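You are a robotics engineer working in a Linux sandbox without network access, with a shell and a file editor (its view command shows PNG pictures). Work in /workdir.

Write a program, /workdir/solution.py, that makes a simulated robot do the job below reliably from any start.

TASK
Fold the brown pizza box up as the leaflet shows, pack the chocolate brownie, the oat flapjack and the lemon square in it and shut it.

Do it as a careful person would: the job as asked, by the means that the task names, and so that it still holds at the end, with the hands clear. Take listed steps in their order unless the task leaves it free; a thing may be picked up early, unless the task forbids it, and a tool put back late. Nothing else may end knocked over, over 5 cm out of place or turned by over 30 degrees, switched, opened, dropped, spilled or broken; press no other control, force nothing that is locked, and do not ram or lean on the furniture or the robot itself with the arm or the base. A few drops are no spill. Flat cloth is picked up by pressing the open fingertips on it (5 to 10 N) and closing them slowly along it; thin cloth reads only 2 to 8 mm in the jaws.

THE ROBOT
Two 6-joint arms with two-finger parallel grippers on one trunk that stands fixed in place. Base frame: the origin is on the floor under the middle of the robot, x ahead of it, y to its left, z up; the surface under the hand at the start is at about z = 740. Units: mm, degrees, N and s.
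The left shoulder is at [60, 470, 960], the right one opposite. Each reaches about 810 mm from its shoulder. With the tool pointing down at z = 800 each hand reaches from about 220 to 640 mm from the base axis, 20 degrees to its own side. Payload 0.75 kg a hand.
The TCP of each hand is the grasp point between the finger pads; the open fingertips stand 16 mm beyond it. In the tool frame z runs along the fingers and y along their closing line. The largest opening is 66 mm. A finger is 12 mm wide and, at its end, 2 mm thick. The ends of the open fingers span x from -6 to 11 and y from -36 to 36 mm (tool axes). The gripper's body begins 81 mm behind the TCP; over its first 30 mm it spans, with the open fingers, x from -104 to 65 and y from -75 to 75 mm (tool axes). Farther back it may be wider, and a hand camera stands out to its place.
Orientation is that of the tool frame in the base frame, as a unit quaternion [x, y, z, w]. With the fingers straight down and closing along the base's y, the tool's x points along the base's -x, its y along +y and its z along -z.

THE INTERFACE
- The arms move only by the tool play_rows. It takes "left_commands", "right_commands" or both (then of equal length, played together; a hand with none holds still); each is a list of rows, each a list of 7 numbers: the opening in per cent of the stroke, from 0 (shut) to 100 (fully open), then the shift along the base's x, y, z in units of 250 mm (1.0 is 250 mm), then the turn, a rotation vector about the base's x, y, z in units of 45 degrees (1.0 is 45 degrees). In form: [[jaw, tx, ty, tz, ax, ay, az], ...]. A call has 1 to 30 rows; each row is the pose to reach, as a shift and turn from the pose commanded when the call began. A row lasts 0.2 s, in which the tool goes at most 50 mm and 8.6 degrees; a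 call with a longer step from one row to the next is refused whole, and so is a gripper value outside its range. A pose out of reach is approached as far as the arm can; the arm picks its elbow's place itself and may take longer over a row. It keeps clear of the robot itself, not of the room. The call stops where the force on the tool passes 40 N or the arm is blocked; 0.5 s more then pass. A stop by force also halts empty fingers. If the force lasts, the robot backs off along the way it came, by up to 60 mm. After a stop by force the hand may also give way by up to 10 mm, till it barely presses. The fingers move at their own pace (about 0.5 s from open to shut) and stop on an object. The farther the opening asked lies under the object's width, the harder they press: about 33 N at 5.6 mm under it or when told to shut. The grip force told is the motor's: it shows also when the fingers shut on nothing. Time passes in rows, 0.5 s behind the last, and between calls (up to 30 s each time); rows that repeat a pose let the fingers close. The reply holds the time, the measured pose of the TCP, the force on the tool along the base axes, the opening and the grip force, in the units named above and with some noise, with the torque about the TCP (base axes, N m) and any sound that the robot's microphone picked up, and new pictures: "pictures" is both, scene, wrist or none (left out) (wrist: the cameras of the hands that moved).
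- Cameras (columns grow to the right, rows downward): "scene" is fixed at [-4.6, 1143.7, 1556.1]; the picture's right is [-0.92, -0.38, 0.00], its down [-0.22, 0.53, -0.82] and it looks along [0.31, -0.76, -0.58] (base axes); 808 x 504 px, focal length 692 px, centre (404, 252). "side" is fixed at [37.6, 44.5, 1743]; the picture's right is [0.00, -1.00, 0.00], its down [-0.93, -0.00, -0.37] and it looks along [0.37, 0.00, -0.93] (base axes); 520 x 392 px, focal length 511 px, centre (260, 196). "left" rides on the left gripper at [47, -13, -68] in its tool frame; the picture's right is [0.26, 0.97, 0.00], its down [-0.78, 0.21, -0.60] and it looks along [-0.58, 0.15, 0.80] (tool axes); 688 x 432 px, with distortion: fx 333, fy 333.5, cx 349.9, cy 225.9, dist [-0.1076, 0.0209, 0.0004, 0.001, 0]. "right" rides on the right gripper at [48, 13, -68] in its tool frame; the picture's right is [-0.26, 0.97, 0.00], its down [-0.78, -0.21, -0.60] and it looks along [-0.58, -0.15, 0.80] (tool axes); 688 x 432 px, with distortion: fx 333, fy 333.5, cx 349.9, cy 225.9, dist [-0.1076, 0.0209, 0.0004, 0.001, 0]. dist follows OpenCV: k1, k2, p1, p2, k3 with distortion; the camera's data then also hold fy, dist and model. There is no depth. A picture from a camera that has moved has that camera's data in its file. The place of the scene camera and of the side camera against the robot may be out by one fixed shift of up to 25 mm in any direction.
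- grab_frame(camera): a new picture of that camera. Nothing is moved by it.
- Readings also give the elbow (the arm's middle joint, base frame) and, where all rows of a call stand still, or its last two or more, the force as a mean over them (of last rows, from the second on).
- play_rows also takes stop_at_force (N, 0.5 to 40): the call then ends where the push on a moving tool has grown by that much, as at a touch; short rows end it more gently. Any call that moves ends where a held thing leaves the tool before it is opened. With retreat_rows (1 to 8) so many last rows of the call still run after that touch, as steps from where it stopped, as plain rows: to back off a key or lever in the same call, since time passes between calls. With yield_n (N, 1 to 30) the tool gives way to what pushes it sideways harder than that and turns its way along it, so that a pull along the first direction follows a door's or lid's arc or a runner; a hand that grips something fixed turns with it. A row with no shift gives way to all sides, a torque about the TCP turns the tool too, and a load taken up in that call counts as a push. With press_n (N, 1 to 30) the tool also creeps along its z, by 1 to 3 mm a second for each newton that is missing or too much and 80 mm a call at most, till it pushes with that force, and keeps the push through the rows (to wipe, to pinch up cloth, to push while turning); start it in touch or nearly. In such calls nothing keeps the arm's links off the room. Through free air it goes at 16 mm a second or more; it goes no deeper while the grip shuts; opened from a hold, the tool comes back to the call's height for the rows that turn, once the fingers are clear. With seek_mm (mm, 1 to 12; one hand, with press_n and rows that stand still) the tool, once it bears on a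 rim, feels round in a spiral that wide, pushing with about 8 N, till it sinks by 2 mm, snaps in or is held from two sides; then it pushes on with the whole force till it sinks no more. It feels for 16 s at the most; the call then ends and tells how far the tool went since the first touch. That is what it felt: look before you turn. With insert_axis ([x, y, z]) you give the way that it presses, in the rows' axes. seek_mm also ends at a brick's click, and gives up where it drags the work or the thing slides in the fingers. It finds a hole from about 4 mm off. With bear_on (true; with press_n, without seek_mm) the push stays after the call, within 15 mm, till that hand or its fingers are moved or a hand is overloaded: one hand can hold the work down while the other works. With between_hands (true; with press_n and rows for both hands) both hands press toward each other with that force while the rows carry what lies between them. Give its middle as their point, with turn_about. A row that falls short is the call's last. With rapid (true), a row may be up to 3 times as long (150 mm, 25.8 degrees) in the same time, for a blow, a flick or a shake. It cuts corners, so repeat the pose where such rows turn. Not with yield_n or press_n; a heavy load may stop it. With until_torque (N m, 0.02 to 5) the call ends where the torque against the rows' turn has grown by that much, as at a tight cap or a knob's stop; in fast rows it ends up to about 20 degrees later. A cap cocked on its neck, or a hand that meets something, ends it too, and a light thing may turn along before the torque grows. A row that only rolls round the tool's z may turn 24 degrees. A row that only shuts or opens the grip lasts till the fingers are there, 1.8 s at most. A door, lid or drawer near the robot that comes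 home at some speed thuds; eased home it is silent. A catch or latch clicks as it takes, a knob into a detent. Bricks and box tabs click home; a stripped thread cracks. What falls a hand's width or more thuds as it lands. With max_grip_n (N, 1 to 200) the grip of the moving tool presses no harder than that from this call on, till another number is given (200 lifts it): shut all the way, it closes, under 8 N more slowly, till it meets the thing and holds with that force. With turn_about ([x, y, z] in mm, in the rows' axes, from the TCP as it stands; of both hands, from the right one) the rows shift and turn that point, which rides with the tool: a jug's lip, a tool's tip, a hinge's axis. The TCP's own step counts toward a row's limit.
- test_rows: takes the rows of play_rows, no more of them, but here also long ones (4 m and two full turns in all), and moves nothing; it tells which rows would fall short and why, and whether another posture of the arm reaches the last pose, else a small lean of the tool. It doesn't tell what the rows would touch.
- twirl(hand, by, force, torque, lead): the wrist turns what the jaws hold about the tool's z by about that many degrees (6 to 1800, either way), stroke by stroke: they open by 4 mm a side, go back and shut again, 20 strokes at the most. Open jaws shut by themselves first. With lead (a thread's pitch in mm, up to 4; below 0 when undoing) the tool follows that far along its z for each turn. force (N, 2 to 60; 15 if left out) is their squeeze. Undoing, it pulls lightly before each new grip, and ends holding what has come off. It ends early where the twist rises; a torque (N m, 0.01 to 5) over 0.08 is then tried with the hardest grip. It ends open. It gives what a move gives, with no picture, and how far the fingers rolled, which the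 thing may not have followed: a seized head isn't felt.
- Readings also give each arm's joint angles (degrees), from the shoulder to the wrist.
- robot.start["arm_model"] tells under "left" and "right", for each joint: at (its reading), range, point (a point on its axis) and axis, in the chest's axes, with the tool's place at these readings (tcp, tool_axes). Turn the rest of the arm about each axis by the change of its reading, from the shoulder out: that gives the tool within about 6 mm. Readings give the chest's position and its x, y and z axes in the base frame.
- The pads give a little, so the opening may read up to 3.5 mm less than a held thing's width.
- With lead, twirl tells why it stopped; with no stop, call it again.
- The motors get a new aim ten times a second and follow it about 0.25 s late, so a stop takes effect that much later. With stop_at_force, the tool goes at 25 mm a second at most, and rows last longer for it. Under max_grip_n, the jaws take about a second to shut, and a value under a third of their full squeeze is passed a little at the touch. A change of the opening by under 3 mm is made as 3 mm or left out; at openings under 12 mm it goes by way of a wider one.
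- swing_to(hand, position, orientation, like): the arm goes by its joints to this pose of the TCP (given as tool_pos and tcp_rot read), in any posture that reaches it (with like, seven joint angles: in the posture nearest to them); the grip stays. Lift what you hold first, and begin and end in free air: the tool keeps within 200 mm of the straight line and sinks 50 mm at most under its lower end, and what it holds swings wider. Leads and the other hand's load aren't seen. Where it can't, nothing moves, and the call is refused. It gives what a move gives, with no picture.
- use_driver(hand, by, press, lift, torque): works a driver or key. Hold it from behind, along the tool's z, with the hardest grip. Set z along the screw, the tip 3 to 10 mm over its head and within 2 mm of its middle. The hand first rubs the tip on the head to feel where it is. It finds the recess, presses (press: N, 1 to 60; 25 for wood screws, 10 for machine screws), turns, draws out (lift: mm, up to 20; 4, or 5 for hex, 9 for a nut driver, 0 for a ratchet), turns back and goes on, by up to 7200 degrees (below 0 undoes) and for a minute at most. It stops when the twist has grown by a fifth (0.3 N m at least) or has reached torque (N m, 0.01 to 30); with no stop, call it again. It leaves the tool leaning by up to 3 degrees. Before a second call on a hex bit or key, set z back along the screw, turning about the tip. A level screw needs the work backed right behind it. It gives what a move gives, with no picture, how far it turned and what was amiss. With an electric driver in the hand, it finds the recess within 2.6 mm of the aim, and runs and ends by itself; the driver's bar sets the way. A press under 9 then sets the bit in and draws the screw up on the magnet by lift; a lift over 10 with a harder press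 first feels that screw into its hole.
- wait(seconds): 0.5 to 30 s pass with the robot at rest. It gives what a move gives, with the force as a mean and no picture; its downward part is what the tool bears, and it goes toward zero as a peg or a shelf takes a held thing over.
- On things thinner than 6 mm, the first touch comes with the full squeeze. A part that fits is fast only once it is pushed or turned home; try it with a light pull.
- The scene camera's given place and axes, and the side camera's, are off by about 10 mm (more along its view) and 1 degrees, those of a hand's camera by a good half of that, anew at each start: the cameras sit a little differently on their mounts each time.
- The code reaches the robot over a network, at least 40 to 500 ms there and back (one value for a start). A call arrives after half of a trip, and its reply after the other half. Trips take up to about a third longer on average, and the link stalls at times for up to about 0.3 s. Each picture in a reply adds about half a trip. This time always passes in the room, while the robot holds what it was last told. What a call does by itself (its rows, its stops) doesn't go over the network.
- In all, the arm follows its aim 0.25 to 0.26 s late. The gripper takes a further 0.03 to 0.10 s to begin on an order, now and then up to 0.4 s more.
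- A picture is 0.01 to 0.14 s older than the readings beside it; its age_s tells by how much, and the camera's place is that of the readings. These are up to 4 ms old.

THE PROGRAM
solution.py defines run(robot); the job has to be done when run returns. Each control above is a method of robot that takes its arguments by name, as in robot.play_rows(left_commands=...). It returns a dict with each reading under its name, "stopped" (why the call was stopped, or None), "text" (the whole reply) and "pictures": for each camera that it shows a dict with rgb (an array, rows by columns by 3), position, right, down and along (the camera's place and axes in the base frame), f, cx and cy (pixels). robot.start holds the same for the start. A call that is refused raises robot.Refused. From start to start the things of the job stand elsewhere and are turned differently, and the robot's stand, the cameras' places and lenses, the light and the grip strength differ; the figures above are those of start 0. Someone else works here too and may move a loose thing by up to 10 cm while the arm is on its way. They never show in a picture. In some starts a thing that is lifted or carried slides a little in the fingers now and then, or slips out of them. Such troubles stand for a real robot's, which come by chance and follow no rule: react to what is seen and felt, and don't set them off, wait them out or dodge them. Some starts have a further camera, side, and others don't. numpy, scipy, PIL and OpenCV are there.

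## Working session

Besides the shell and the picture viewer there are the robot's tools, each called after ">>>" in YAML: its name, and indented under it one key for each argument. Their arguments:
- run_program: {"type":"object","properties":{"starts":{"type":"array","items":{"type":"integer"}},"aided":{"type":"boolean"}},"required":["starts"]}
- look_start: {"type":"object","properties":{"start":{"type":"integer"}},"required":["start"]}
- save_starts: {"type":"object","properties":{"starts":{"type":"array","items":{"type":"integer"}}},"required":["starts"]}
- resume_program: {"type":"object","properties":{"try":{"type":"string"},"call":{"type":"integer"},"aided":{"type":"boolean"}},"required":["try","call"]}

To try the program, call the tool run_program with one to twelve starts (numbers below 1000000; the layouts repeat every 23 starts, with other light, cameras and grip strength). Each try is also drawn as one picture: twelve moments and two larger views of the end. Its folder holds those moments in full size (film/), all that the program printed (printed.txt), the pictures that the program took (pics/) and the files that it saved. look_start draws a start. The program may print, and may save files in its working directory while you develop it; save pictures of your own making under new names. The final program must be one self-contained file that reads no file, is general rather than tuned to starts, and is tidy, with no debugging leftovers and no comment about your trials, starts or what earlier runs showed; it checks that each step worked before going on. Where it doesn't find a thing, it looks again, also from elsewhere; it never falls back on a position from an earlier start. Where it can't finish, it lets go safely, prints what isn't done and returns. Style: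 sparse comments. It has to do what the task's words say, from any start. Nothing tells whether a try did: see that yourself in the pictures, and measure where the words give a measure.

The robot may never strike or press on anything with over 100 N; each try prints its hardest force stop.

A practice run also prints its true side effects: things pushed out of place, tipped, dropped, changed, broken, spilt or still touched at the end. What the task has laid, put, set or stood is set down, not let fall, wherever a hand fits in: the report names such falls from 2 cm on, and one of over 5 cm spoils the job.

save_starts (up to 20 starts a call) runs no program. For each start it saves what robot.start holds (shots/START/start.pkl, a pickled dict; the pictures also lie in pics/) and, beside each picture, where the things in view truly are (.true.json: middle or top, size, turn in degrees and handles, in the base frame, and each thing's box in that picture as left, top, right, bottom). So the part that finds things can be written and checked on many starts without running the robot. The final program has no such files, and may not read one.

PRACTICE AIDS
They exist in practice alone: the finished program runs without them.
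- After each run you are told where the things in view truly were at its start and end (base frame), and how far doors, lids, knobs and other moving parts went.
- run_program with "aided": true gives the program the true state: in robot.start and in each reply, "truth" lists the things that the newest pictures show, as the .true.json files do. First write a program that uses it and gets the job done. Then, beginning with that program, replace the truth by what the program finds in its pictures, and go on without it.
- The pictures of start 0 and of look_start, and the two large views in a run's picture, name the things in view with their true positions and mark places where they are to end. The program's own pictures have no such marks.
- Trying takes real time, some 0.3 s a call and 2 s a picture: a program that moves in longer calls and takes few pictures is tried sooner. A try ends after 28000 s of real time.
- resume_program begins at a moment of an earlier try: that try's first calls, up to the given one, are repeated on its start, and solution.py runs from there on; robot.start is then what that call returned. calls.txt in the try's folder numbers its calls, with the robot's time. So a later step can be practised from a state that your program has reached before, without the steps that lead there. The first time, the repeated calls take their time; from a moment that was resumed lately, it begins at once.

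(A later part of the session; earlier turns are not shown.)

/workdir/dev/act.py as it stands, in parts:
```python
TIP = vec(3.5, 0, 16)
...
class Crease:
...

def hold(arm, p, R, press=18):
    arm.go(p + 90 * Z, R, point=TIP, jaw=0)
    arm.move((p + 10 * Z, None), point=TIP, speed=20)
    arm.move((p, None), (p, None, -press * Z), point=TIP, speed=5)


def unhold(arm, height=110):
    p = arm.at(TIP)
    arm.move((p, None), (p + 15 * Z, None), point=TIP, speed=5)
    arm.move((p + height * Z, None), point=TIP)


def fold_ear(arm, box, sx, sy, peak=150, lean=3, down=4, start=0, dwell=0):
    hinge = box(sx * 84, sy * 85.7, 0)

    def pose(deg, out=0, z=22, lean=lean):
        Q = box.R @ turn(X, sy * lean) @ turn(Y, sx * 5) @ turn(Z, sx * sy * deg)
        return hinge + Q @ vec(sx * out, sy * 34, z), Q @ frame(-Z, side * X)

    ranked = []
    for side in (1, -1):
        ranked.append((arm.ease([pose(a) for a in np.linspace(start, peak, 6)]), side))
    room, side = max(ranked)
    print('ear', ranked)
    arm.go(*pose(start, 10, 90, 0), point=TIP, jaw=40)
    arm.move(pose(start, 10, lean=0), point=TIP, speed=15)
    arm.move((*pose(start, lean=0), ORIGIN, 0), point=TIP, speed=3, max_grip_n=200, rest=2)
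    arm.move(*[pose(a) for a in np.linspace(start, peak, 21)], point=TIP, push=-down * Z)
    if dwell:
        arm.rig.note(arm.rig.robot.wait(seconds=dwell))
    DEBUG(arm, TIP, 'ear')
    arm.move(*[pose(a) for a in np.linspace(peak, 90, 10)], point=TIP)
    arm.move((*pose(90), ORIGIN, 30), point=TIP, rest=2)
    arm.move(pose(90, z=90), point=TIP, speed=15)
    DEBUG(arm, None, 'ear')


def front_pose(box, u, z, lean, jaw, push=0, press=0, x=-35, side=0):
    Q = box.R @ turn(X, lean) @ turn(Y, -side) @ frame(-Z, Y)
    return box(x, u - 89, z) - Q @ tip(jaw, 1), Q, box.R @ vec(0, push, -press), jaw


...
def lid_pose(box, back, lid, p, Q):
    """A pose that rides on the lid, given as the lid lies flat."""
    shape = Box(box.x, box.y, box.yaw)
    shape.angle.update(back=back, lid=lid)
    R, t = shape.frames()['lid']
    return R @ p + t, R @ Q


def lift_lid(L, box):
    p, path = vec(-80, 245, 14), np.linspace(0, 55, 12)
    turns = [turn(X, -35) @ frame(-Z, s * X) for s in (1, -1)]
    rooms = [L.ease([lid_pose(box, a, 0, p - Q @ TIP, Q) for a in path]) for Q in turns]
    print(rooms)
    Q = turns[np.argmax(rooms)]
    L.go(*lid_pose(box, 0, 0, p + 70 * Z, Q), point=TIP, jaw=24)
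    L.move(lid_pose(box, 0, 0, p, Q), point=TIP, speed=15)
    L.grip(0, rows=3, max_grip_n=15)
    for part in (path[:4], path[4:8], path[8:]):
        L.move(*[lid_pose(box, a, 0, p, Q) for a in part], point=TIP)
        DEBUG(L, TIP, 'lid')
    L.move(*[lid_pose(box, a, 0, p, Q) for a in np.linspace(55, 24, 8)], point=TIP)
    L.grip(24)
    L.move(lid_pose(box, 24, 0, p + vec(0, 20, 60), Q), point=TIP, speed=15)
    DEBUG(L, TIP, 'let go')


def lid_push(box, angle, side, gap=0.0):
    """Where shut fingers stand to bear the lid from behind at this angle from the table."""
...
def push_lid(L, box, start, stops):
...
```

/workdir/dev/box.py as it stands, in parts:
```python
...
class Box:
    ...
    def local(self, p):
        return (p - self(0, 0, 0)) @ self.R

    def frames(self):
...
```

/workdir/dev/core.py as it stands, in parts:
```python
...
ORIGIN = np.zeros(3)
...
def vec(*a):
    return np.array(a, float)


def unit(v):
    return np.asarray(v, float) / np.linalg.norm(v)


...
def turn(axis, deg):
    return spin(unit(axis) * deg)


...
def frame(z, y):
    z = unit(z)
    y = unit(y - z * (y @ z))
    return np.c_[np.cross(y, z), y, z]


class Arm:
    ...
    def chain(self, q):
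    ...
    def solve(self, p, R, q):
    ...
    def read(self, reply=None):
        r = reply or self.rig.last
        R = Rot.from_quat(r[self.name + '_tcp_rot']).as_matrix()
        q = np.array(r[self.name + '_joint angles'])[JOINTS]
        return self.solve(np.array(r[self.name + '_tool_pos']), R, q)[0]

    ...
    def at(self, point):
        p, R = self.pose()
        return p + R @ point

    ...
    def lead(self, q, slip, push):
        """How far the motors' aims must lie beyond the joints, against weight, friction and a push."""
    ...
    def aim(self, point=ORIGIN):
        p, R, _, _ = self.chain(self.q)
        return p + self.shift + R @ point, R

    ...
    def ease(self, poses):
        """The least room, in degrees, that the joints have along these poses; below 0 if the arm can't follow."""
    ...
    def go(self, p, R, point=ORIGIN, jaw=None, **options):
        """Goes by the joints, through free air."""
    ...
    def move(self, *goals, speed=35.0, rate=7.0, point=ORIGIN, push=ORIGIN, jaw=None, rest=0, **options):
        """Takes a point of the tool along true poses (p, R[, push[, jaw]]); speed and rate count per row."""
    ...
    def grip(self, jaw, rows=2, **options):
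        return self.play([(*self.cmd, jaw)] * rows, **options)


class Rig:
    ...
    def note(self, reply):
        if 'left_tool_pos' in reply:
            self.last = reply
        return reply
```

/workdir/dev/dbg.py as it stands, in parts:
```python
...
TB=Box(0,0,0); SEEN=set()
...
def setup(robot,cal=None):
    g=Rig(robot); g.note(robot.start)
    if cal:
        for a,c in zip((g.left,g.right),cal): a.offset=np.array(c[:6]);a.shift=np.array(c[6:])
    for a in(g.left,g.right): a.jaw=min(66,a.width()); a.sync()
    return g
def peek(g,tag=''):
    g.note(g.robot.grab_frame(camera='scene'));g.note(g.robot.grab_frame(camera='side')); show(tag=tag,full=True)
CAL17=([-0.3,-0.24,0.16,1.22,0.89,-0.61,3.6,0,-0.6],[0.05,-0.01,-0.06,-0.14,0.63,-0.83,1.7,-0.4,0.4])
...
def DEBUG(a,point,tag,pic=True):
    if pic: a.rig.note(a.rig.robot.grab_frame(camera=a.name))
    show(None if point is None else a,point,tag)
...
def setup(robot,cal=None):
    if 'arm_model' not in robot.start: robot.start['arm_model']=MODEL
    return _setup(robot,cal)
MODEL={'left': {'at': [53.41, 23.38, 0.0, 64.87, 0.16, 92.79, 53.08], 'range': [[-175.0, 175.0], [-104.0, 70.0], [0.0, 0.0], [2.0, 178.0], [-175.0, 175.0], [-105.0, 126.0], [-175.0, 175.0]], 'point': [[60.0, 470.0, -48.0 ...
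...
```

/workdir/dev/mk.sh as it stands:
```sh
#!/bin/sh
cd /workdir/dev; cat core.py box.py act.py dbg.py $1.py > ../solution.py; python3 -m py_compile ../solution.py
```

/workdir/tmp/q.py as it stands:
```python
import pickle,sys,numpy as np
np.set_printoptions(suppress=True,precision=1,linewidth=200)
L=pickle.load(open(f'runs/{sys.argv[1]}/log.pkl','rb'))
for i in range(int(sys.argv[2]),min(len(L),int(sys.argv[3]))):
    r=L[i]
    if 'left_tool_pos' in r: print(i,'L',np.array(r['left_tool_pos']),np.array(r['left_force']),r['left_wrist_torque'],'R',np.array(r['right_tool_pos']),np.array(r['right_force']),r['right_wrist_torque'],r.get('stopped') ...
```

>>> resume_program:
  try: "057_start17"
  call: 657
  aided: true

```text
start 17: the program ran to its end; ended at 1277 s after 47 calls; force stops 0; side effects: none; picture: runs/058_start17/film.png
truly, at the start (base frame, mm): brown pizza box middle [465.0, 60.0, 741.0], turned -6.0 degrees; chocolate brownie middle [407.0, -283.0, 758.0], turned -52.0 degrees; brown pizza box inside top [465.0, 62.0, 743.0], turned -6.0 degrees; oat flapjack middle [476.0, -241.0, 757.0], turned -62.0 degrees; lemon square middle [544.0, -199.0, 757.0], turned -55.0 degrees; brown pizza box left side middle [357.0, 70.0, 741.0], turned to 0.0 degrees (shut 90.0, open 0.0); white serving board middle [476.0, -241.0, 744.0], turned -58.0 degrees; brown pizza box inner wall middle [449.0, -107.0, 741.0], turned to 0.0 degrees (shut 90.0, open 0.0); brown pizza box left back ear middle [368.0, 183.0, 741.0], turned to 0.0 degrees (shut 90.0, open 0.0); brown pizza box wall top middle [451.0, -80.0, 741.0], turned to -0.0 degrees (shut 90.0, open 0.0); brown pizza box left front ear middle [346.0, -44.0, 741.0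], turned to -0.0 degrees (shut 90.0, open 0.0); brown pizza box front wall middle [454.0, -53.0, 741.0], turned to -0.0 degrees (shut 90.0, open 0.0); brown pizza box back wall middle [476.0, 173.0, 741.0], turned to -0.0 degrees (shut 90.0, open 0.0); brown pizza box left lid wing middle [389.0, 293.0, 741.0], turned to 0.0 degrees (shut 90.0, open 0.0); brown pizza box right front ear middle [561.0, -65.0, 741.0], turned to -0.0 degrees (shut 90.0, open 0.0); brown pizza box lid middle [486.0, 280.0, 741.0], turned to 0.0 degrees (shut 90.0, open 0.0)
truly, at the end (base frame, mm): brown pizza box middle [448.0, 44.0, 741.0], turned 10.0 degrees; chocolate brownie middle [407.0, -283.0, 758.0], turned -52.0 degrees; brown pizza box inside top [447.0, 46.0, 743.0], turned 10.0 degrees; oat flapjack middle [476.0, -241.0, 757.0], turned -62.0 degrees; lemon square middle [544.0, -199.0, 757.0], turned -55.0 degrees; brown pizza box wall top middle [463.0, -41.0, 790.0], turned to 80.9 degrees (shut 90.0, open 0.0); brown pizza box lid flap middle [438.0, 99.0, 932.0], turned to 97.9 degrees (shut 90.0, open 0.0); brown pizza box inner wall middle [462.0, -37.0, 767.0], turned to 98.2 degrees (shut 90.0, open 0.0); brown pizza box front wall middle [463.0, -44.0, 766.0], turned to 89.5 degrees (shut 90.0, open 0.0); brown pizza box lid middle [431.0, 139.0, 860.0], turned to 55.1 degrees (shut 90.0, open 0.0); brown pizza box left lid wing middle [356.0, 107.0, 858.0], turned to 89.9 degrees (shut 90.0, open 0.0); brown pizza box right side middle [531.0, 59.0, 766.0], turned to 89.4 degrees (shut 90.0, open 0.0); brown pizza box left side middle [365.0, 29.0, 766.0], turned to 89.4 degrees (shut 90.0, open 0.0); brown pizza box right back ear middle [489.0, 140.0,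 766.0], turned to 86.6 degrees (shut 90.0, open 0.0); brown pizza box left back ear middle [376.0, 120.0, 766.0], turned to 86.6 degrees (shut 90.0, open 0.0); brown pizza box back wall middle [429.0, 147.0, 760.0], turned to 50.6 degrees (shut 90.0, open 0.0)
truly, parts that move: brown pizza box left side turns from 90 (shut) to 0 (open) degrees: 0 at the start, 0 to 89.4 on the way, 89.4 at the end; brown pizza box inner wall turns from 90 (shut) to 0 (open) degrees: 0 at the start, 0 to 98.2 on the way, 98.2 at the end; brown pizza box left back ear turns from 90 (shut) to 0 (open) degrees: 0 at the start, 0 to 140.8 on the way, 86.6 at the end; brown pizza box wall top turns from 90 (shut) to 0 (open) degrees: -0 at the start, -0 to 91.1 on the way, 80.9 at the end; brown pizza box left front ear turns from 90 (shut) to 0 (open) degrees: -0 at the start, -0 to -0 on the way, -0 at the end; brown pizza box front wall turns from 90 (shut) to 0 (open) degrees: -0 at the start, -0 to 89.6 on the way, 89.5 at the end; brown pizza box back wall turns from 90 (shut) to 0 (open) degrees: -0 at the start, -0.1 to 90.5 on the way, 50.6 at the end; brown pizza box left lid wing turns from 90 (shut) to 0 (open) degrees: 0 at the start, 0 to 91.6 on the way, 89.9 at the end
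4  box 439,89,11 LS=89 RS=89 FW=90 WT=81 BW=37 LID=3 FL=97 LW=90 RW=96 LBE=84 RBE=84
8 hold r[  0 -84  54] F[-9 -5 24] w0/25 box 440,90,11 IW=98
12 push 70 l[ -1 163 175] F[-1  2 -4] w0/26 BW=63 LID=7 LBE=87
14 push 95 l[  0  83 192] F[-6  6  1] w0/25 BW=85 LID=10 LBE=89
16 push 115 l[  0  32 183] F[-7  7 -1] w0/26 BW=90 LID=23 RBE=90
18 push 130 l[  1  -3 164] F[-6  9 -1] w0/25 LID=39
20 push 140 l[  1 -23 148] F[-6  9 -1] w0/26 LID=49
23 alone l[  1 -23 148] F[-6  7  0] w0/26 box 440,88,11
25 push 150 l[  1 -37 127] F[-5 10  0] w0/26 box 440,83,11 LID=58
27 push 160 l[  1 -49 102] F[-6  9  1] w0/26 box 441,77,10 LID=69
29 push 168 l[  1 -55  82] F[-8 13  1] w0/26 box 442,69,10 LID=78
31 push 175 l[  1 -59  64] F[-8 14  2] w0/26 box 443,60,10 LID=86
33 push 180 l[  1 -61  51] F[-8 13  2] w0/26 box 445,51,10 LID=90
35 press 5 l[  2 -62  47] F[-9 16  7] w0/25 box 447,46,10 LID=92
37 press 10 l[  2 -62  47] F[ 0  2 13] w0/26
39 press 15 l[  2 -62  46] F[  7 -10  18] w0/26
41 press 20 l[  2 -62  46] F[-6 11 22] w0/26
44 up l[  2 -59 143] F[ 0  1 -4] w0/26 box 448,44,10 BW=76 LID=57 LBE=87 RBE=87
47  box 448,44,10 LS=89 RS=89 FW=90 WT=81 IW=98 BW=51 LID=55 FL=98 LW=90 RW=96 LBE=87 RBE=87
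```

```bash
cd /workdir; cat > tmp/stiff.py <<'EOF'
import pickle,sys,glob,types
exec(open('dev/core.py').read()); exec(open('dev/box.py').read()); exec(open('dev/dbg.py').read())
class RB: pass
rb=RB(); rb.start={'arm_model':MODEL,'chest position':[0,0,960]}
g=Rig(rb)
D={'left':[],'right':[]}
for f in ['055','056','057','058','042','046']:
    L=pickle.load(open(glob.glob(f'runs/{f}_*/log.pkl')[0],'rb'))
    for r,r2 in zip(L[:-1],L[1:]):
        if 'left_tool_pos' not in r or r.get('stopped'): continue
        for a in (g.left,g.right):
            c=r2['cmds'][a.name]
            if c is None: continue
            q=a.read(r); qc,m=a.solve(*c,q)
            p,R,P,A=a.chain(q)
            tau=np.cross(A,p-P)@np.array(r[a.name+'_force'])/1000+A@np.array(r[a.name+'_wrist_torque'])
            D[a.name].append(np.r_[qc-q,tau,a.lead(q,0*q,ORIGIN)])
for n,d in D.items():
    d=np.array(d)
    for j in range(6):
        x=d[:,j]-d[:,12+j]; y=d[:,6+j]; ok=np.abs(x)<4
        k=np.polyfit(x[ok],y[ok],1); print(n,j,k.round(2),'res',np.std(y[ok]-np.polyval(k,x[ok])).round(2),'range',np.percentile(x[ok],[2,98]).round(2))
EOF
python3 tmp/stiff.py
```

```text
left 0 [-0.6  0.1] res 0.47 range [-0.8  1.9]
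left 1 [-2.6 -0.7] res 2.66 range [-1.3  2.9]
left 2 [-3.4 -0. ] res 1.6 range [-1.1  1.4]
left 3 [-0.2 -0.1] res 0.4 range [-3.8  0.9]
left 4 [-0.3  0.3] res 1.21 range [-0.8  0.8]
left 5 [-0.  0.] res 0.06 range [-0.8  2.7]
right 0 [-1.  -0.1] res 0.5 range [-0.4  0.6]
right 1 [-4.3 -0.4] res 2.5 range [-1.6  3.6]
right 2 [-4.2 -0.1] res 2.64 range [-0.6  1.9]
right 3 [-1.2 -0. ] res 0.24 range [-1.6  0.3]
right 4 [-0.5 -0.2] res 1.2 range [-0.8  1. ]
right 5 [-0.1 -0. ] res 0.04 range [-0.9  1.1]
```

```bash
cd /workdir; grep -n "^59[0-2] \|^58[89] " runs/055_start17/calls.txt | cut -c1-100; cat > dev/e33.py <<'EOF'
@guard
def run(robot):
    g=setup(robot,CAL17); L,R=g.left,g.right; box=TB
    L.move((L.aim()[0]+80*Z,None),speed=15); peek(g)
    hold(R, box(0, -83, 54), box.R @ turn(X, 35) @ frame(-Z, X), 18); R.grip(0); DEBUG(R,TIP,'hold')
    for sx in(-1,1): fold_ear(L,TB,sx,1,peak=176,lean=0,down=0,start=76,dwell=30)
    unhold(R,60)
    hold(R, box(0, -12, 3), box.R @ turn(X, 27) @ frame(-Z, Y), 18); DEBUG(R,TIP,'hold')
    lift_lid(L,TB)
    for side in push_lid(L,TB,14,(45,70,100)): pass
    g.note(robot.wait(seconds=20))
    L.move(*[lid_push(TB,a,side) for a in np.linspace(100,50,10)],lid_push(TB,50,side,30),point=TIP)
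    unhold(L,100); unhold(R); peek(g)
EOF
sh dev/mk.sh e33
```

```text
588:588 996.9 s play_rows
589:589 997.9 s play_rows
590:590 998.0 s grab_frame
591:591 999.3 s play_rows
592:592 1001.7 s play_rows
```

>>> resume_program:
  try: "055_start17"
  call: 590
  aided: true

```text
start 17: the program ran to its end; ended at 1022 s after 15 calls; force stops 0; side effects: bake box roll is still touched; bake box left back ear is still touched; bake box left side is still touched; picture: runs/059_start17/film.png
truly, at the start (base frame, mm): brown pizza box middle [465.0, 60.0, 741.0], turned -6.0 degrees; chocolate brownie middle [407.0, -283.0, 758.0], turned -52.0 degrees; brown pizza box inside top [465.0, 62.0, 743.0], turned -6.0 degrees; oat flapjack middle [476.0, -241.0, 757.0], turned -62.0 degrees; lemon square middle [544.0, -199.0, 757.0], turned -55.0 degrees; brown pizza box left side middle [357.0, 70.0, 741.0], turned to 0.0 degrees (shut 90.0, open 0.0); white serving board middle [476.0, -241.0, 744.0], turned -58.0 degrees; brown pizza box inner wall middle [449.0, -107.0, 741.0], turned to 0.0 degrees (shut 90.0, open 0.0); brown pizza box left back ear middle [368.0, 183.0, 741.0], turned to 0.0 degrees (shut 90.0, open 0.0); brown pizza box wall top middle [451.0, -80.0, 741.0], turned to -0.0 degrees (shut 90.0, open 0.0); brown pizza box left front ear middle [346.0, -44.0, 741.0], turned to -0.0 degrees (shut 90.0, open 0.0); brown pizza box front wall middle [454.0, -53.0, 741.0], turned to -0.0 degrees (shut 90.0, open 0.0); brown pizza box back wall middle [476.0, 173.0, 741.0], turned to -0.0 degrees (shut 90.0, open 0.0); brown pizza box left lid wing middle [389.0, 293.0, 741.0], turned to 0.0 degrees (shut 90.0, open 0.0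); brown pizza box right front ear middle [561.0, -65.0, 741.0], turned to -0.0 degrees (shut 90.0, open 0.0); brown pizza box lid middle [486.0, 280.0, 741.0], turned to 0.0 degrees (shut 90.0, open 0.0)
truly, at the end (base frame, mm): brown pizza box middle [431.0, 101.0, 742.0], turned 10.0 degrees; chocolate brownie middle [407.0, -283.0, 758.0], turned -52.0 degrees; brown pizza box inside top [431.0, 103.0, 743.0], turned 10.0 degrees; oat flapjack middle [476.0, -241.0, 757.0], turned -62.0 degrees; lemon square middle [544.0, -199.0, 757.0], turned -55.0 degrees; brown pizza box left back ear middle [355.0, 154.0, 766.0], turned to 140.1 degrees (shut 90.0, open 0.0); brown pizza box wall top middle [446.0, 16.0, 790.0], turned to 86.1 degrees (shut 90.0, open 0.0); brown pizza box front wall middle [446.0, 13.0, 766.0], turned to 89.4 degrees (shut 90.0, open 0.0); brown pizza box inner wall middle [445.0, 20.0, 766.0], turned to 93.1 degrees (shut 90.0, open 0.0); brown pizza box left side middle [348.0, 87.0, 766.0], turned to 88.8 degrees (shut 90.0, open 0.0); brown pizza box back wall middle [413.0, 213.0, 742.0], turned to -0.1 degrees (shut 90.0, open 0.0); brown pizza box right back ear middle [474.0, 202.0, 766.0], turned to 75.4 degrees (shut 90.0, open 0.0); brown pizza box right side middle [515.0, 115.0, 766.0], turned to 89.3 degrees (shut 90.0, open 0.0); brown pizza box left lid wing middle [317.0, 310.0, 760.0], turned to 91.6 degrees (shut 90.0, open 0.0); brown pizza box lid middle [395.0, 320.0, 742.0], turned to 0.0 degrees (shut 90.0, open 0.0); brown pizza box right lid wing middle [471.0, 335.0, 760.0], turned to 96.1 degrees (shut 90.0, open 0.0)
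truly, parts that move: brown pizza box left side turns from 90 (shut) to 0 (open) degrees: 0 at the start, 0 to 89.3 on the way, 88.8 at the end; brown pizza box inner wall turns from 90 (shut) to 0 (open) degrees: 0 at the start, 0 to 93.1 on the way, 93.1 at the end; brown pizza box left back ear turns from 90 (shut) to 0 (open) degrees: 0 at the start, 0 to 140.3 on the way, 140.1 at the end; brown pizza box wall top turns from 90 (shut) to 0 (open) degrees: -0 at the start, -0 to 91.2 on the way, 86.1 at the end; brown pizza box left front ear turns from 90 (shut) to 0 (open) degrees: -0 at the start, -0 to -0 on the way, -0 at the end; brown pizza box front wall turns from 90 (shut) to 0 (open) degrees: -0 at the start, -0 to 89.4 on the way, 89.4 at the end; brown pizza box back wall turns from 90 (shut) to 0 (open) degrees: -0 at the start, -0.2 to -0 on the way, -0.1 at the end; brown pizza box left lid wing turns from 90 (shut) to 0 (open) degrees: 0 at the start, 0 to 153.3 on the way, 91.6 at the end
5  box 432,100,9 LS=89 FW=89 WT=91 FL=67 LW=92 RW=96 LBE=76 RBE=75
10 hold r[  0 -83  54] F[-5 -4 24] w0/25 box 432,100,10 RS=89 IW=88
ear [(-1, 1), (np.float64(33.06866839030833), -1)]
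TROUBLE the left hand was stopped: stopped in row 21 (left hand): the arm was blocked; the commanded pose is now the measured one
```

```bash
cd /workdir; python3 - <<'EOF'
s=open('dev/act.py').read()
i=s.index('def fold_ear'); j=s.index('def front_pose')
s=s[:i]+'''def on_panel(box, name, p, **angles):
    """Where a point of a panel, given as it lies flat, is at these angles of the creases."""
    shape = Box(box.x, box.y, box.yaw)
    shape.angle = {**box.angle, **{k.replace('_', ' '): a for k, a in angles.items()}}
    R, t = shape.frames()[name]
    return R @ p + t


def fold_ear(arm, box, sx, sy, peak=168, dwell=0):
    name = f"{'left' if sx < 0 else 'right'} {'front' if sy < 0 else 'back'} ear"

    def pin(a, gap=0):
        return on_panel(box, name, vec(sx * 130, sy * 118, -10 - gap), **{name: a}) - 20 * Z

    start = box.angle[name]
    Q = max((box.R @ frame(-Z, s * X) for s in (1, -1)), key=lambda Q: arm.ease([(pin(a) - Q @ TIP, Q) for a in (start, 90, peak)]))
    arm.go(pin(start, 8) + 60 * Z, Q, point=TIP, jaw=0)
    arm.move((pin(start, 8), None), point=TIP, speed=15)
    arm.move(*[(pin(a), None) for a in np.linspace(start, peak, 16)], point=TIP, rest=2)
    if dwell:
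        arm.rig.note(arm.rig.robot.wait(seconds=dwell))
    DEBUG(arm, TIP, 'ear')
    arm.move(*[(pin(a), None) for a in np.linspace(peak, 90, 8)], (pin(90) + 60 * Z, None), point=TIP, speed=15)
    DEBUG(arm, None, 'ear')


'''+s[j:]
open('dev/act.py','w').write(s)
EOF
sed -i 's/fold_ear(L,TB,sx,1,peak=176,lean=0,down=0,start=76,dwell=30)/fold_ear(L,TB,sx,1)/' dev/e33.py; sh dev/mk.sh e33
```

```text
(no output)
```

>>> resume_program:
  try: "055_start17"
  call: 590
  aided: true

```text
start 17: the program ran to its end; ended at 1041 s after 24 calls; force stops 0; side effects: none; picture: runs/060_start17/film.png
truly, at the start (base frame, mm): brown pizza box middle [465.0, 60.0, 741.0], turned -6.0 degrees; chocolate brownie middle [407.0, -283.0, 758.0], turned -52.0 degrees; brown pizza box inside top [465.0, 62.0, 743.0], turned -6.0 degrees; oat flapjack middle [476.0, -241.0, 757.0], turned -62.0 degrees; lemon square middle [544.0, -199.0, 757.0], turned -55.0 degrees; brown pizza box left side middle [357.0, 70.0, 741.0], turned to 0.0 degrees (shut 90.0, open 0.0); white serving board middle [476.0, -241.0, 744.0], turned -58.0 degrees; brown pizza box inner wall middle [449.0, -107.0, 741.0], turned to 0.0 degrees (shut 90.0, open 0.0); brown pizza box left back ear middle [368.0, 183.0, 741.0], turned to 0.0 degrees (shut 90.0, open 0.0); brown pizza box wall top middle [451.0, -80.0, 741.0], turned to -0.0 degrees (shut 90.0, open 0.0); brown pizza box left front ear middle [346.0, -44.0, 741.0], turned to -0.0 degrees (shut 90.0, open 0.0); brown pizza box front wall middle [454.0, -53.0, 741.0], turned to -0.0 degrees (shut 90.0, open 0.0); brown pizza box back wall middle [476.0, 173.0, 741.0], turned to -0.0 degrees (shut 90.0, open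 0.0); brown pizza box left lid wing middle [389.0, 293.0, 741.0], turned to 0.0 degrees (shut 90.0, open 0.0); brown pizza box right front ear middle [561.0, -65.0, 741.0], turned to -0.0 degrees (shut 90.0, open 0.0); brown pizza box lid middle [486.0, 280.0, 741.0], turned to 0.0 degrees (shut 90.0, open 0.0)
truly, at the end (base frame, mm): brown pizza box middle [432.0, 100.0, 742.0], turned 10.0 degrees; chocolate brownie middle [407.0, -283.0, 758.0], turned -52.0 degrees; brown pizza box inside top [432.0, 101.0, 743.0], turned 10.0 degrees; oat flapjack middle [476.0, -241.0, 757.0], turned -62.0 degrees; lemon square middle [544.0, -199.0, 757.0], turned -55.0 degrees; brown pizza box wall top middle [446.0, 15.0, 789.0], turned to 91.2 degrees (shut 90.0, open 0.0); brown pizza box right back ear middle [474.0, 194.0, 766.0], turned to 89.7 degrees (shut 90.0, open 0.0); brown pizza box front wall middle [447.0, 11.0, 766.0], turned to 89.4 degrees (shut 90.0, open 0.0); brown pizza box inner wall middle [446.0, 18.0, 766.0], turned to 88.0 degrees (shut 90.0, open 0.0); brown pizza box back wall middle [413.0, 211.0, 742.0], turned to -0.1 degrees (shut 90.0, open 0.0); brown pizza box right side middle [515.0, 113.0, 766.0], turned to 89.3 degrees (shut 90.0, open 0.0); brown pizza box left back ear middle [361.0, 175.0, 766.0], turned to 90.0 degrees (shut 90.0, open 0.0); brown pizza box right lid wing middle [472.0, 334.0, 760.0], turned to 96.0 degrees (shut 90.0, open 0.0); brown pizza box left side middle [349.0, 86.0, 766.0], turned to 89.3 degrees (shut 90.0, open 0.0); brown pizza box lid middle [396.0, 318.0, 741.0], turned to 0.1 degrees (shut 90.0, open 0.0); brown pizza box left lid wing middle [317.0, 308.0, 760.0], turned to 91.6 degrees (shut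 90.0, open 0.0)
truly, parts that move: brown pizza box left side turns from 90 (shut) to 0 (open) degrees: 0 at the start, 0 to 89.3 on the way, 89.3 at the end; brown pizza box inner wall turns from 90 (shut) to 0 (open) degrees: 0 at the start, 0 to 88 on the way, 88 at the end; brown pizza box left back ear turns from 90 (shut) to 0 (open) degrees: 0 at the start, 0 to 167 on the way, 90 at the end; brown pizza box wall top turns from 90 (shut) to 0 (open) degrees: -0 at the start, -0 to 91.2 on the way, 91.2 at the end; brown pizza box left front ear turns from 90 (shut) to 0 (open) degrees: -0 at the start, -0 to -0 on the way, -0 at the end; brown pizza box front wall turns from 90 (shut) to 0 (open) degrees: -0 at the start, -0 to 89.4 on the way, 89.4 at the end; brown pizza box back wall turns from 90 (shut) to 0 (open) degrees: -0 at the start, -0.1 to -0 on the way, -0.1 at the end; brown pizza box left lid wing turns from 90 (shut) to 0 (open) degrees: 0 at the start, 0 to 91.6 on the way, 91.6 at the end
5  box 432,100,9 LS=89 FW=89 WT=91 FL=67 LW=92 RW=96 LBE=76 RBE=75
10 hold r[  0 -82  54] F[ 1  0 24] w0/25 box 432,100,10 RS=89 IW=88
14 ear l[-65  59  27] F[-3  6  3] w0/18 LBE=167
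16 ear LBE=90
20 ear l[65 57 25] F[-9 10  2] w0/18 RBE=168
22 ear RBE=90
TROUBLE the right hand cannot reach [434.  88. 833.]
```

```bash
cd /workdir; tail -1 runs/060_start17/calls.txt | cut -c1-60; python3 - <<'EOF'
s=open('dev/act.py').read()
s=s.replace('''    arm.go(p + 90 * Z, R, point=TIP, jaw=0)
''','''    arm.go(p + 70 * Z - 20 * R[:, 2], R, point=TIP, jaw=0)
''')
s=s.replace("def hold(arm",'''def leaning(arm, p, lean):
    """The tool tipped toward its own shoulder, with the closing line level."""
    across = unit(np.cross(Z, p - arm.points[1]))
    return turn(across, -lean) @ frame(-Z, across)


def hold(arm''')
s+='''

def tuck(g, box):
    L, R = g.left, g.right
    Q = box.R @ turn(X, 40) @ frame(-Z, Y)

    def finger(lid, flap, gap=0):
        return on_panel(box, 'flap', vec(0, 332, -2 - gap), back=90, lid=lid, flap=flap)

    rest = box.angle['flap']
    R.go(finger(60, rest, 60), Q, point=TIP, jaw=0)
    R.move((finger(60, rest, 15), None), point=TIP, speed=15)
    R.move((finger(60, rest), None), (finger(66, rest + 5), None, -2 * Z), point=TIP, speed=5, rest=1)
    DEBUG(R, TIP, 'on flap')
    p = L.at(TIP)
    L.move((p + 50 * Z, None), point=TIP, speed=15)
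    S = max((box.R @ turn(X, -15) @ frame(-Z, s * X) for s in (1, -1)), key=lambda S: np.trace(S.T @ L.aim()[1]))
    L.move((box(0, 125, 120), S, ORIGIN, 50), (box(0, 125, 36), None), point=TIP, speed=20)
    stop = box(0, 97, 36)
    L.move((stop, None), point=TIP, speed=6, rest=1)
    DEBUG(L, TIP, 'stop')
    back = box.R @ Y
    for lid, flap, f in ((68, rest + 12, 2.5), (69, rest + 20, 5), (70, rest + 28, 7.5), (70.5, 100, 9), (71, 108, 9), (75, 107, 9), (78.5, 106, 9)):
        R.move((finger(lid, flap), None), point=TIP, push=f * back - 2 * Z, speed=5)
        L.move((stop, None), point=TIP, push=-f * back, rest=1)
        DEBUG(R, TIP, f'tuck {lid} {flap} want {box.local(finger(lid, flap)).round()} L {TB.local(L.at(TIP)).round()}')
    for f, gap in ((5, 4), (2, 10), (0, 30)):
        R.move((finger(78.5, 106) - gap * (back - 0.3 * Z), None), point=TIP, push=f * back, speed=8)
        L.move((stop, None), point=TIP, push=-f * back)
        DEBUG(R, TIP, 'off')
    R.move((box(0, -90, 110), None), (box(0, -60, 95), None), point=TIP, speed=15)
    R.move((box(0, -60, 70), None), (box(0, -62, 51), None, -4 * Z), point=TIP, speed=4, rest=2)
    DEBUG(R, TIP, 'down')
    unhold(R, 70)
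    DEBUG(R, TIP, 'up')
    L.move((box(0, 125, 36), None), (box(0, 135, 130), None), point=TIP, speed=15)
'''
open('dev/act.py','w').write(s)
EOF
cat > dev/e33.py <<'EOF'
@guard
def run(robot):
    g=setup(robot,CAL17); L,R=g.left,g.right; box=TB; peek(g)
    p=box(-15,-12,3); hold(R, p, leaning(R,p,27), 18); DEBUG(R,TIP,'hold')
    lift_lid(L,TB)
    for side in push_lid(L,TB,14,(45,70,100)): pass
    g.note(robot.wait(seconds=20))
    L.move(*[lid_push(TB,a,side) for a in np.linspace(100,50,10)],lid_push(TB,50,side,30),point=TIP)
    unhold(L,100); unhold(R); peek(g)
    box=Box(TB.x,TB.y,TB.yaw); box.angle=dict(TB.angle)
    hold(R, box(0, -83, 54), box.R @ turn(X, 35) @ frame(-Z, X), 18); DEBUG(R,TIP,'hold')
    for i,side in enumerate(push_lid(L,box,box.angle['back']+box.angle['lid'],(95,120,135,150))):
        if i==1: 
            p,Q=R.pose(); R.move((p,None),(p-15*Q[:,2],None),speed=5); R.move((p-90*Q[:,2],None)); DEBUG(L,TIP,'alone')
    box=Box(TB.x,TB.y,TB.yaw); box.angle=dict(TB.angle)
    tuck(g,box); peek(g); g.note(robot.wait(seconds=30)); peek(g); g.note(robot.wait(seconds=30)); peek(g)
EOF
sh dev/mk.sh e33
```

```text
614 1040.7 s play_rows
```

>>> resume_program:
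  try: "060_start17"
  call: 614
  aided: true

```text
start 17: the program ran to its end; ended at 1080 s after 26 calls; force stops 1, the hardest at 40 N; side effects: bake box is still touched; picture: runs/061_start17/film.png
truly, at the start (base frame, mm): brown pizza box middle [465.0, 60.0, 741.0], turned -6.0 degrees; chocolate brownie middle [407.0, -283.0, 758.0], turned -52.0 degrees; brown pizza box inside top [465.0, 62.0, 743.0], turned -6.0 degrees; oat flapjack middle [476.0, -241.0, 757.0], turned -62.0 degrees; lemon square middle [544.0, -199.0, 757.0], turned -55.0 degrees; brown pizza box left side middle [357.0, 70.0, 741.0], turned to 0.0 degrees (shut 90.0, open 0.0); white serving board middle [476.0, -241.0, 744.0], turned -58.0 degrees; brown pizza box inner wall middle [449.0, -107.0, 741.0], turned to 0.0 degrees (shut 90.0, open 0.0); brown pizza box left back ear middle [368.0, 183.0, 741.0], turned to 0.0 degrees (shut 90.0, open 0.0); brown pizza box wall top middle [451.0, -80.0, 741.0], turned to -0.0 degrees (shut 90.0, open 0.0); brown pizza box left front ear middle [346.0, -44.0, 741.0], turned to -0.0 degrees (shut 90.0, open 0.0); brown pizza box front wall middle [454.0, -53.0, 741.0], turned to -0.0 degrees (shut 90.0, open 0.0); brown pizza box back wall middle [476.0, 173.0, 741.0], turned to -0.0 degrees (shut 90.0, open 0.0); brown pizza box left lid wing middle [389.0, 293.0, 741.0], turned to 0.0 degrees (shut 90.0, open 0.0); brown pizza box right front ear middle [561.0, -65.0, 741.0], turned to -0.0 degrees (shut 90.0, open 0.0); brown pizza box lid middle [486.0, 280.0, 741.0], turned to 0.0 degrees (shut 90.0, open 0.0)
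truly, at the end (base frame, mm): brown pizza box middle [433.0, 100.0, 741.0], turned 10.0 degrees; chocolate brownie middle [407.0, -283.0, 758.0], turned -52.0 degrees; brown pizza box inside top [433.0, 102.0, 743.0], turned 10.0 degrees; oat flapjack middle [476.0, -241.0, 757.0], turned -62.0 degrees; lemon square middle [544.0, -199.0, 757.0], turned -55.0 degrees; brown pizza box lid flap middle [383.0, 400.0, 807.0], turned to 67.3 degrees (shut 90.0, open 0.0); brown pizza box left side middle [350.0, 86.0, 766.0], turned to 89.3 degrees (shut 90.0, open 0.0); brown pizza box inner wall middle [447.0, 19.0, 766.0], turned to 88.0 degrees (shut 90.0, open 0.0); brown pizza box front wall middle [448.0, 12.0, 766.0], turned to 89.4 degrees (shut 90.0, open 0.0); brown pizza box wall top middle [447.0, 15.0, 789.0], turned to 91.1 degrees (shut 90.0, open 0.0); brown pizza box lid middle [397.0, 315.0, 771.0], turned to -1.7 degrees (shut 90.0, open 0.0); brown pizza box right side middle [516.0, 114.0, 766.0], turned to 89.3 degrees (shut 90.0, open 0.0); brown pizza box left back ear middle [362.0, 175.0, 766.0], turned to 90.0 degrees (shut 90.0, open 0.0); brown pizza box left lid wing middle [318.0, 301.0, 790.0], turned to 89.7 degrees (shut 90.0, open 0.0); brown pizza box right back ear middle [475.0, 194.0, 766.0], turned to 89.7 degrees (shut 90.0, open 0.0); brown pizza box right lid wing middle [473.0, 327.0, 789.0], turned to 96.0 degrees (shut 90.0, open 0.0)
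truly, parts that move: brown pizza box left side turns from 90 (shut) to 0 (open) degrees: 0 at the start, 0 to 89.3 on the way, 89.3 at the end; brown pizza box inner wall turns from 90 (shut) to 0 (open) degrees: 0 at the start, 0 to 88 on the way, 88 at the end; brown pizza box left back ear turns from 90 (shut) to 0 (open) degrees: 0 at the start, 0 to 167 on the way, 90 at the end; brown pizza box wall top turns from 90 (shut) to 0 (open) degrees: -0 at the start, -0 to 91.2 on the way, 91.1 at the end; brown pizza box left front ear turns from 90 (shut) to 0 (open) degrees: -0 at the start, -0 to -0 on the way, -0 at the end; brown pizza box front wall turns from 90 (shut) to 0 (open) degrees: -0 at the start, -0 to 89.4 on the way, 89.4 at the end; brown pizza box back wall turns from 90 (shut) to 0 (open) degrees: -0 at the start, -0.1 to 45.8 on the way, 10.3 at the end; brown pizza box left lid wing turns from 90 (shut) to 0 (open) degrees: 0 at the start, 0 to 91.6 on the way, 89.7 at the end
4  box 432,100,10 LS=89 RS=89 FW=89 WT=91 IW=88 LW=92 RW=96 LBE=90 RBE=90
9 hold r[-15 -13   5] F[-3 -3 24] w0/24 box 433,101,10
[np.float64(17.310000380227308), np.float64(21.465734190012057)]
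14 lid l[-79 239  52] F[ 0  1 -7] w2/16 BW=10 LID=6 FL=67 LW=90
16 lid l[-78 212 100] F[-3  5 -1] w2/16 box 432,101,10 BW=28 LID=10
18 lid l[-78 171 136] F[-2  7 -1] w2/16 BW=46 LID=12
22 let go l[-80 222 137] F[ 0  2 -6] w24/0 BW=10 LID=-2
TROUBLE the left hand was stopped: stopped in row 3 (right hand): the force on the tool passed its limit at 40 N (the readings are from after the stop); the commanded pose is now the measured one
```

```bash
cd /workdir; python3 tmp/q.py 061_start17 17 30 | cut -c1-220; tail -4 runs/061_start17/calls.txt | cut -c1-200
```

```text
17 L [326.2 252.1 891.6] [-3.6  6.2 -1.1] [-0.13, -0.07, -0.05] R [417.2  83.8 760.4] [-2.1 -2.4 26.4] [-0.07, -0.04, 0.04] None
19 L [313.9 318.2 831.9] [ 5.7 -1.   1.1] [0.06, 0.14, -0.12] R [417.2  83.8 760.4] [-1.  -3.5 25.7] [-0.01, 0.0, -0.02] None
20 L [314.  318.9 831.7] [-2.2  1.4  0.2] [-0.12, -0.17, 0.07] R [417.2  83.8 760.4] [-0.9 -2.  26.5] [-0.03, -0.03, 0.05] None
21 L [313.5 312.3 891.6] [-0.6  1.6 -5.7] [-0.13, -0.17, 0.1] R [417.2  83.8 760.4] [-1.  -2.6 25.4] [-0.04, 0.0, -0.02] None
23 L [365.3 454.7 882.6] [-6.6 -1.7  0.6] [0.23, -0.09, 0.09] R [417.2  83.8 760.4] [-1.5 -1.9 24.8] [-0.03, -0.03, 0.01] None
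24 L [368.9 421.6 755.2] [-1.2  0.6  3.3] [-0.19, 0.06, -0.12] R [417.2  83.8 760.4] [-1.1 -1.  26.5] [-0.08, -0.02, -0.02] None
25 L [369.9 406.5 768.6] [-4.4  0.7  4.3] [-0.18, 0.1, -0.12] R [417.7  83.5 760.9] [-0.4  0.9  0.4] [0.0, -0.13, 0.0] stopped in row 3 (right hand): the force on the tool passed its limit at 40 N (the readings are from 
26 L [370.1 406.7 768.2] [-4.5 -1.3  4.5] [-0.19, 0.1, -0.14] R [417.5  83.4 760.4] [ 7.1  9.1 15.6] [-0.13, 0.18, -0.02] None
637 1076.2 s play_rows
638 1078.3 s play_rows
639 1079.5 s play_rows
640 1080.2 s play_rows
```

```bash
cd /workdir; python3 - <<'EOF'
s=open('dev/act.py').read()
s=s.replace("np.linspace(0, 55, 12)","np.linspace(0, 72, 12)").replace("turn(X, -35) @ frame(-Z, s * X) for","turn(X, -47) @ frame(-Z, s * X) for")
s=s.replace("""    L.move(*[lid_pose(box, a, 0, p, Q) for a in np.linspace(55, 24, 8)], point=TIP)""","""    L.rig.note(L.rig.robot.wait(seconds=20))
    L.move(*[lid_pose(box, a, 0, p, Q) for a in np.linspace(72, 42, 8)], point=TIP)""").replace("lid_pose(box, 24, 0, p + vec(0, 20, 60), Q)","lid_pose(box, 40, 0, p + vec(0, 45, 50), Q)")
open('dev/act.py','w').write(s)
EOF
sed -i 's/push_lid(L,TB,14,/push_lid(L,TB,TB.angle["back"]+TB.angle["lid"],/' dev/e33.py; sh dev/mk.sh e33
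```

```text
(no output)
```

>>> resume_program:
  try: "060_start17"
  call: 614
  aided: true

```text
start 17: the program ran to its end; ended at 1179 s after 65 calls; force stops 1, the hardest at 40 N; side effects: bake box front is still touched; bake box roll is still touched; bake box lid is still touched; bake box flap is still touched; picture: runs/062_start17/film.png
truly, at the start (base frame, mm): brown pizza box middle [465.0, 60.0, 741.0], turned -6.0 degrees; chocolate brownie middle [407.0, -283.0, 758.0], turned -52.0 degrees; brown pizza box inside top [465.0, 62.0, 743.0], turned -6.0 degrees; oat flapjack middle [476.0, -241.0, 757.0], turned -62.0 degrees; lemon square middle [544.0, -199.0, 757.0], turned -55.0 degrees; brown pizza box left side middle [357.0, 70.0, 741.0], turned to 0.0 degrees (shut 90.0, open 0.0); white serving board middle [476.0, -241.0, 744.0], turned -58.0 degrees; brown pizza box inner wall middle [449.0, -107.0, 741.0], turned to 0.0 degrees (shut 90.0, open 0.0); brown pizza box left back ear middle [368.0, 183.0, 741.0], turned to 0.0 degrees (shut 90.0, open 0.0); brown pizza box wall top middle [451.0, -80.0, 741.0], turned to -0.0 degrees (shut 90.0, open 0.0); brown pizza box left front ear middle [346.0, -44.0, 741.0], turned to -0.0 degrees (shut 90.0, open 0.0); brown pizza box front wall middle [454.0, -53.0, 741.0], turned to -0.0 degrees (shut 90.0, open 0.0); brown pizza box back wall middle [476.0, 173.0, 741.0], turned to -0.0 degrees (shut 90.0, open 0.0); brown pizza box left lid wing middle [389.0, 293.0, 741.0], turned to 0.0 degrees (shut 90.0, open 0.0); brown pizza box right front ear middle [561.0, -65.0, 741.0], turned to -0.0 degrees (shut 90.0, open 0.0); brown pizza box lid middle [486.0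, 280.0, 741.0], turned to 0.0 degrees (shut 90.0, open 0.0)
truly, at the end (base frame, mm): brown pizza box middle [457.0, -82.0, 765.0], turned 9.0 degrees; chocolate brownie middle [408.0, -283.0, 758.0], turned -53.0 degrees; brown pizza box inside top [457.0, -80.0, 766.0], turned 9.0 degrees; oat flapjack middle [476.0, -242.0, 757.0], turned -63.0 degrees; lemon square middle [544.0, -200.0, 757.0], turned -56.0 degrees; brown pizza box wall top middle [468.0, -151.0, 833.0], turned to 91.0 degrees (shut 90.0, open 0.0); brown pizza box lid middle [436.0, 50.0, 826.0], turned to 90.3 degrees (shut 90.0, open 0.0); brown pizza box front wall middle [470.0, -160.0, 811.0], turned to 90.5 degrees (shut 90.0, open 0.0); brown pizza box inner wall middle [468.0, -154.0, 809.0], turned to 88.1 degrees (shut 90.0, open 0.0); brown pizza box right lid wing middle [516.0, 44.0, 829.0], turned to 95.9 degrees (shut 90.0, open 0.0); brown pizza box right back ear middle [500.0, 15.0, 766.0], turned to 89.4 degrees (shut 90.0, open 0.0); brown pizza box lid flap middle [439.0, 32.0, 902.0], turned to 111.8 degrees (shut 90.0, open 0.0); brown pizza box back wall middle [440.0, 27.0, 741.0], turned to 15.2 degrees (shut 90.0, open 0.0); brown pizza box left lid wing middle [361.0, 19.0, 829.0], turned to 90.1 degrees (shut 90.0, open 0.0); brown pizza box left back ear middle [386.0, -3.0, 766.0], turned to 89.7 degrees (shut 90.0, open 0.0); brown pizza box right side middle [539.0, -62.0, 788.0], turned to 89.4 degrees (shut 90.0, open 0.0)
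truly, parts that move: brown pizza box left side turns from 90 (shut) to 0 (open) degrees: 0 at the start, 0 to 89.3 on the way, 89.3 at the end; brown pizza box inner wall turns from 90 (shut) to 0 (open) degrees: 0 at the start, 0 to 88.1 on the way, 88.1 at the end; brown pizza box left back ear turns from 90 (shut) to 0 (open) degrees: 0 at the start, 0 to 90 on the way, 89.7 at the end; brown pizza box wall top turns from 90 (shut) to 0 (open) degrees: -0 at the start, -0 to 91.2 on the way, 91 at the end; brown pizza box left front ear turns from 90 (shut) to 0 (open) degrees: -0 at the start, -0 to -0 on the way, -0 at the end; brown pizza box front wall turns from 90 (shut) to 0 (open) degrees: -0 at the start, -0 to 90.5 on the way, 90.5 at the end; brown pizza box back wall turns from 90 (shut) to 0 (open) degrees: -0 at the start, -0.1 to 90.5 on the way, 15.2 at the end; brown pizza box left lid wing turns from 90 (shut) to 0 (open) degrees: 0 at the start, 0 to 91.6 on the way, 90.1 at the end
4  box 432,100,10 LS=89 RS=89 FW=89 WT=91 IW=88 LW=92 RW=96 LBE=90 RBE=90
9 hold r[-13 -12   5] F[-5 -6 22] w0/24
[np.float64(0.8195038273389343), np.float64(18.584786101136615)]
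14 lid l[-79 234  63] F[ 3  1 -8] w2/16 BW=14 LID=7 FL=65 LW=90
16 lid l[-80 191 121] F[-5  7  0] w2/16 BW=37 LID=12 FL=63
18 lid l[-80 129 153] F[-4  9  1] w2/16 BW=61 LID=13
23 let go l[-81 204 175] F[ 0  0 -5] w24/0 BW=23 LID=-1
27 push 45 l[ -1 232 129] F[-1  0 -6] w0/26 BW=43 LID=3
29 push 70 l[ -1 163 176] F[ 0  1 -6] w0/26 BW=63 LID=8
31 push 100 l[  0  70 191] F[-6  6  0] w0/26 BW=90 LID=8
39  box 432,100,10 LS=89 RS=89 FW=89 WT=91 IW=88 BW=41 LID=-0 FL=63 LW=90 RW=96 LBE=90 RBE=90
44 hold r[  0 -84  54] F[-4 -3 22] w0/25
48 push 95 l[  0  83 192] F[-7  5  0] w0/26 BW=89 LID=6
50 push 120 l[  2  21 178] F[-6  7 -1] w0/26 BW=90 LID=28
53 alone l[  2  54 178] F[-5  6 -1] w0/26 box 438,66,10 BW=88 LID=20
55 push 135 l[  0  69 157] F[-6  8 -1] w0/26 box 446,18,10 BW=86 LID=19
57 push 150 l[  1 108 126] F[-7  8  0] w0/26 box 458,-47,10 BW=74 LID=16
61 on flap r[ -1 -75  97] F[2 1 4] w0/25 box 455,-60,14 BW=70
TROUBLE the left hand was stopped: stopped in row 6 (left hand): the force on the tool passed its limit at 40 N (the readings are from after the stop); the commanded pose is now the measured one
```

```bash
cd /workdir; cat > dev/e34.py <<'EOF'
@guard
def run(robot):
    g=setup(robot,CAL17); L,R=g.left,g.right; peek(g)
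    box=Box(TB.x,TB.y,TB.yaw); box.angle=dict(TB.angle)
    hold(R, box(0, -85.5, 52), box.R @ turn(X, 44) @ frame(-Z, Y), 18); DEBUG(R,TIP,'hold')
    for i,side in enumerate(push_lid(L,box,box.angle['back']+box.angle['lid'],(95,120,135,145,152))): pass
    p,Q=R.pose(); R.move((p,None),(p-15*Q[:,2],None),speed=5); R.move((p-50*Q[:,2]-15*TB.R@Y,None)); DEBUG(L,TIP,'alone')
    box=Box(TB.x,TB.y,TB.yaw); box.angle=dict(TB.angle)
    if np.hypot(TB.x-432,TB.y-100)>25: return
    tuck(g,box); peek(g); g.note(robot.wait(seconds=30)); peek(g); g.note(robot.wait(seconds=30)); peek(g)
EOF
python3 - <<'EOF'
s=open('dev/act.py').read()
s=s.replace("""    R.go(finger(60, rest, 60), Q, point=TIP, jaw=0)
    R.move((finger(60, rest, 15), None), point=TIP, speed=15)
""","""    R.move((finger(60, rest, 45), Q), (finger(60, rest, 15), None), point=TIP, speed=15)
""")
open('dev/act.py','w').write(s)
EOF
sh dev/mk.sh e34; grep "^65[34] " runs/062_start17/calls.txt | cut -c1-50
```

```text
653 1136.3 s grab_frame
654 1142.9 s play_rows
```

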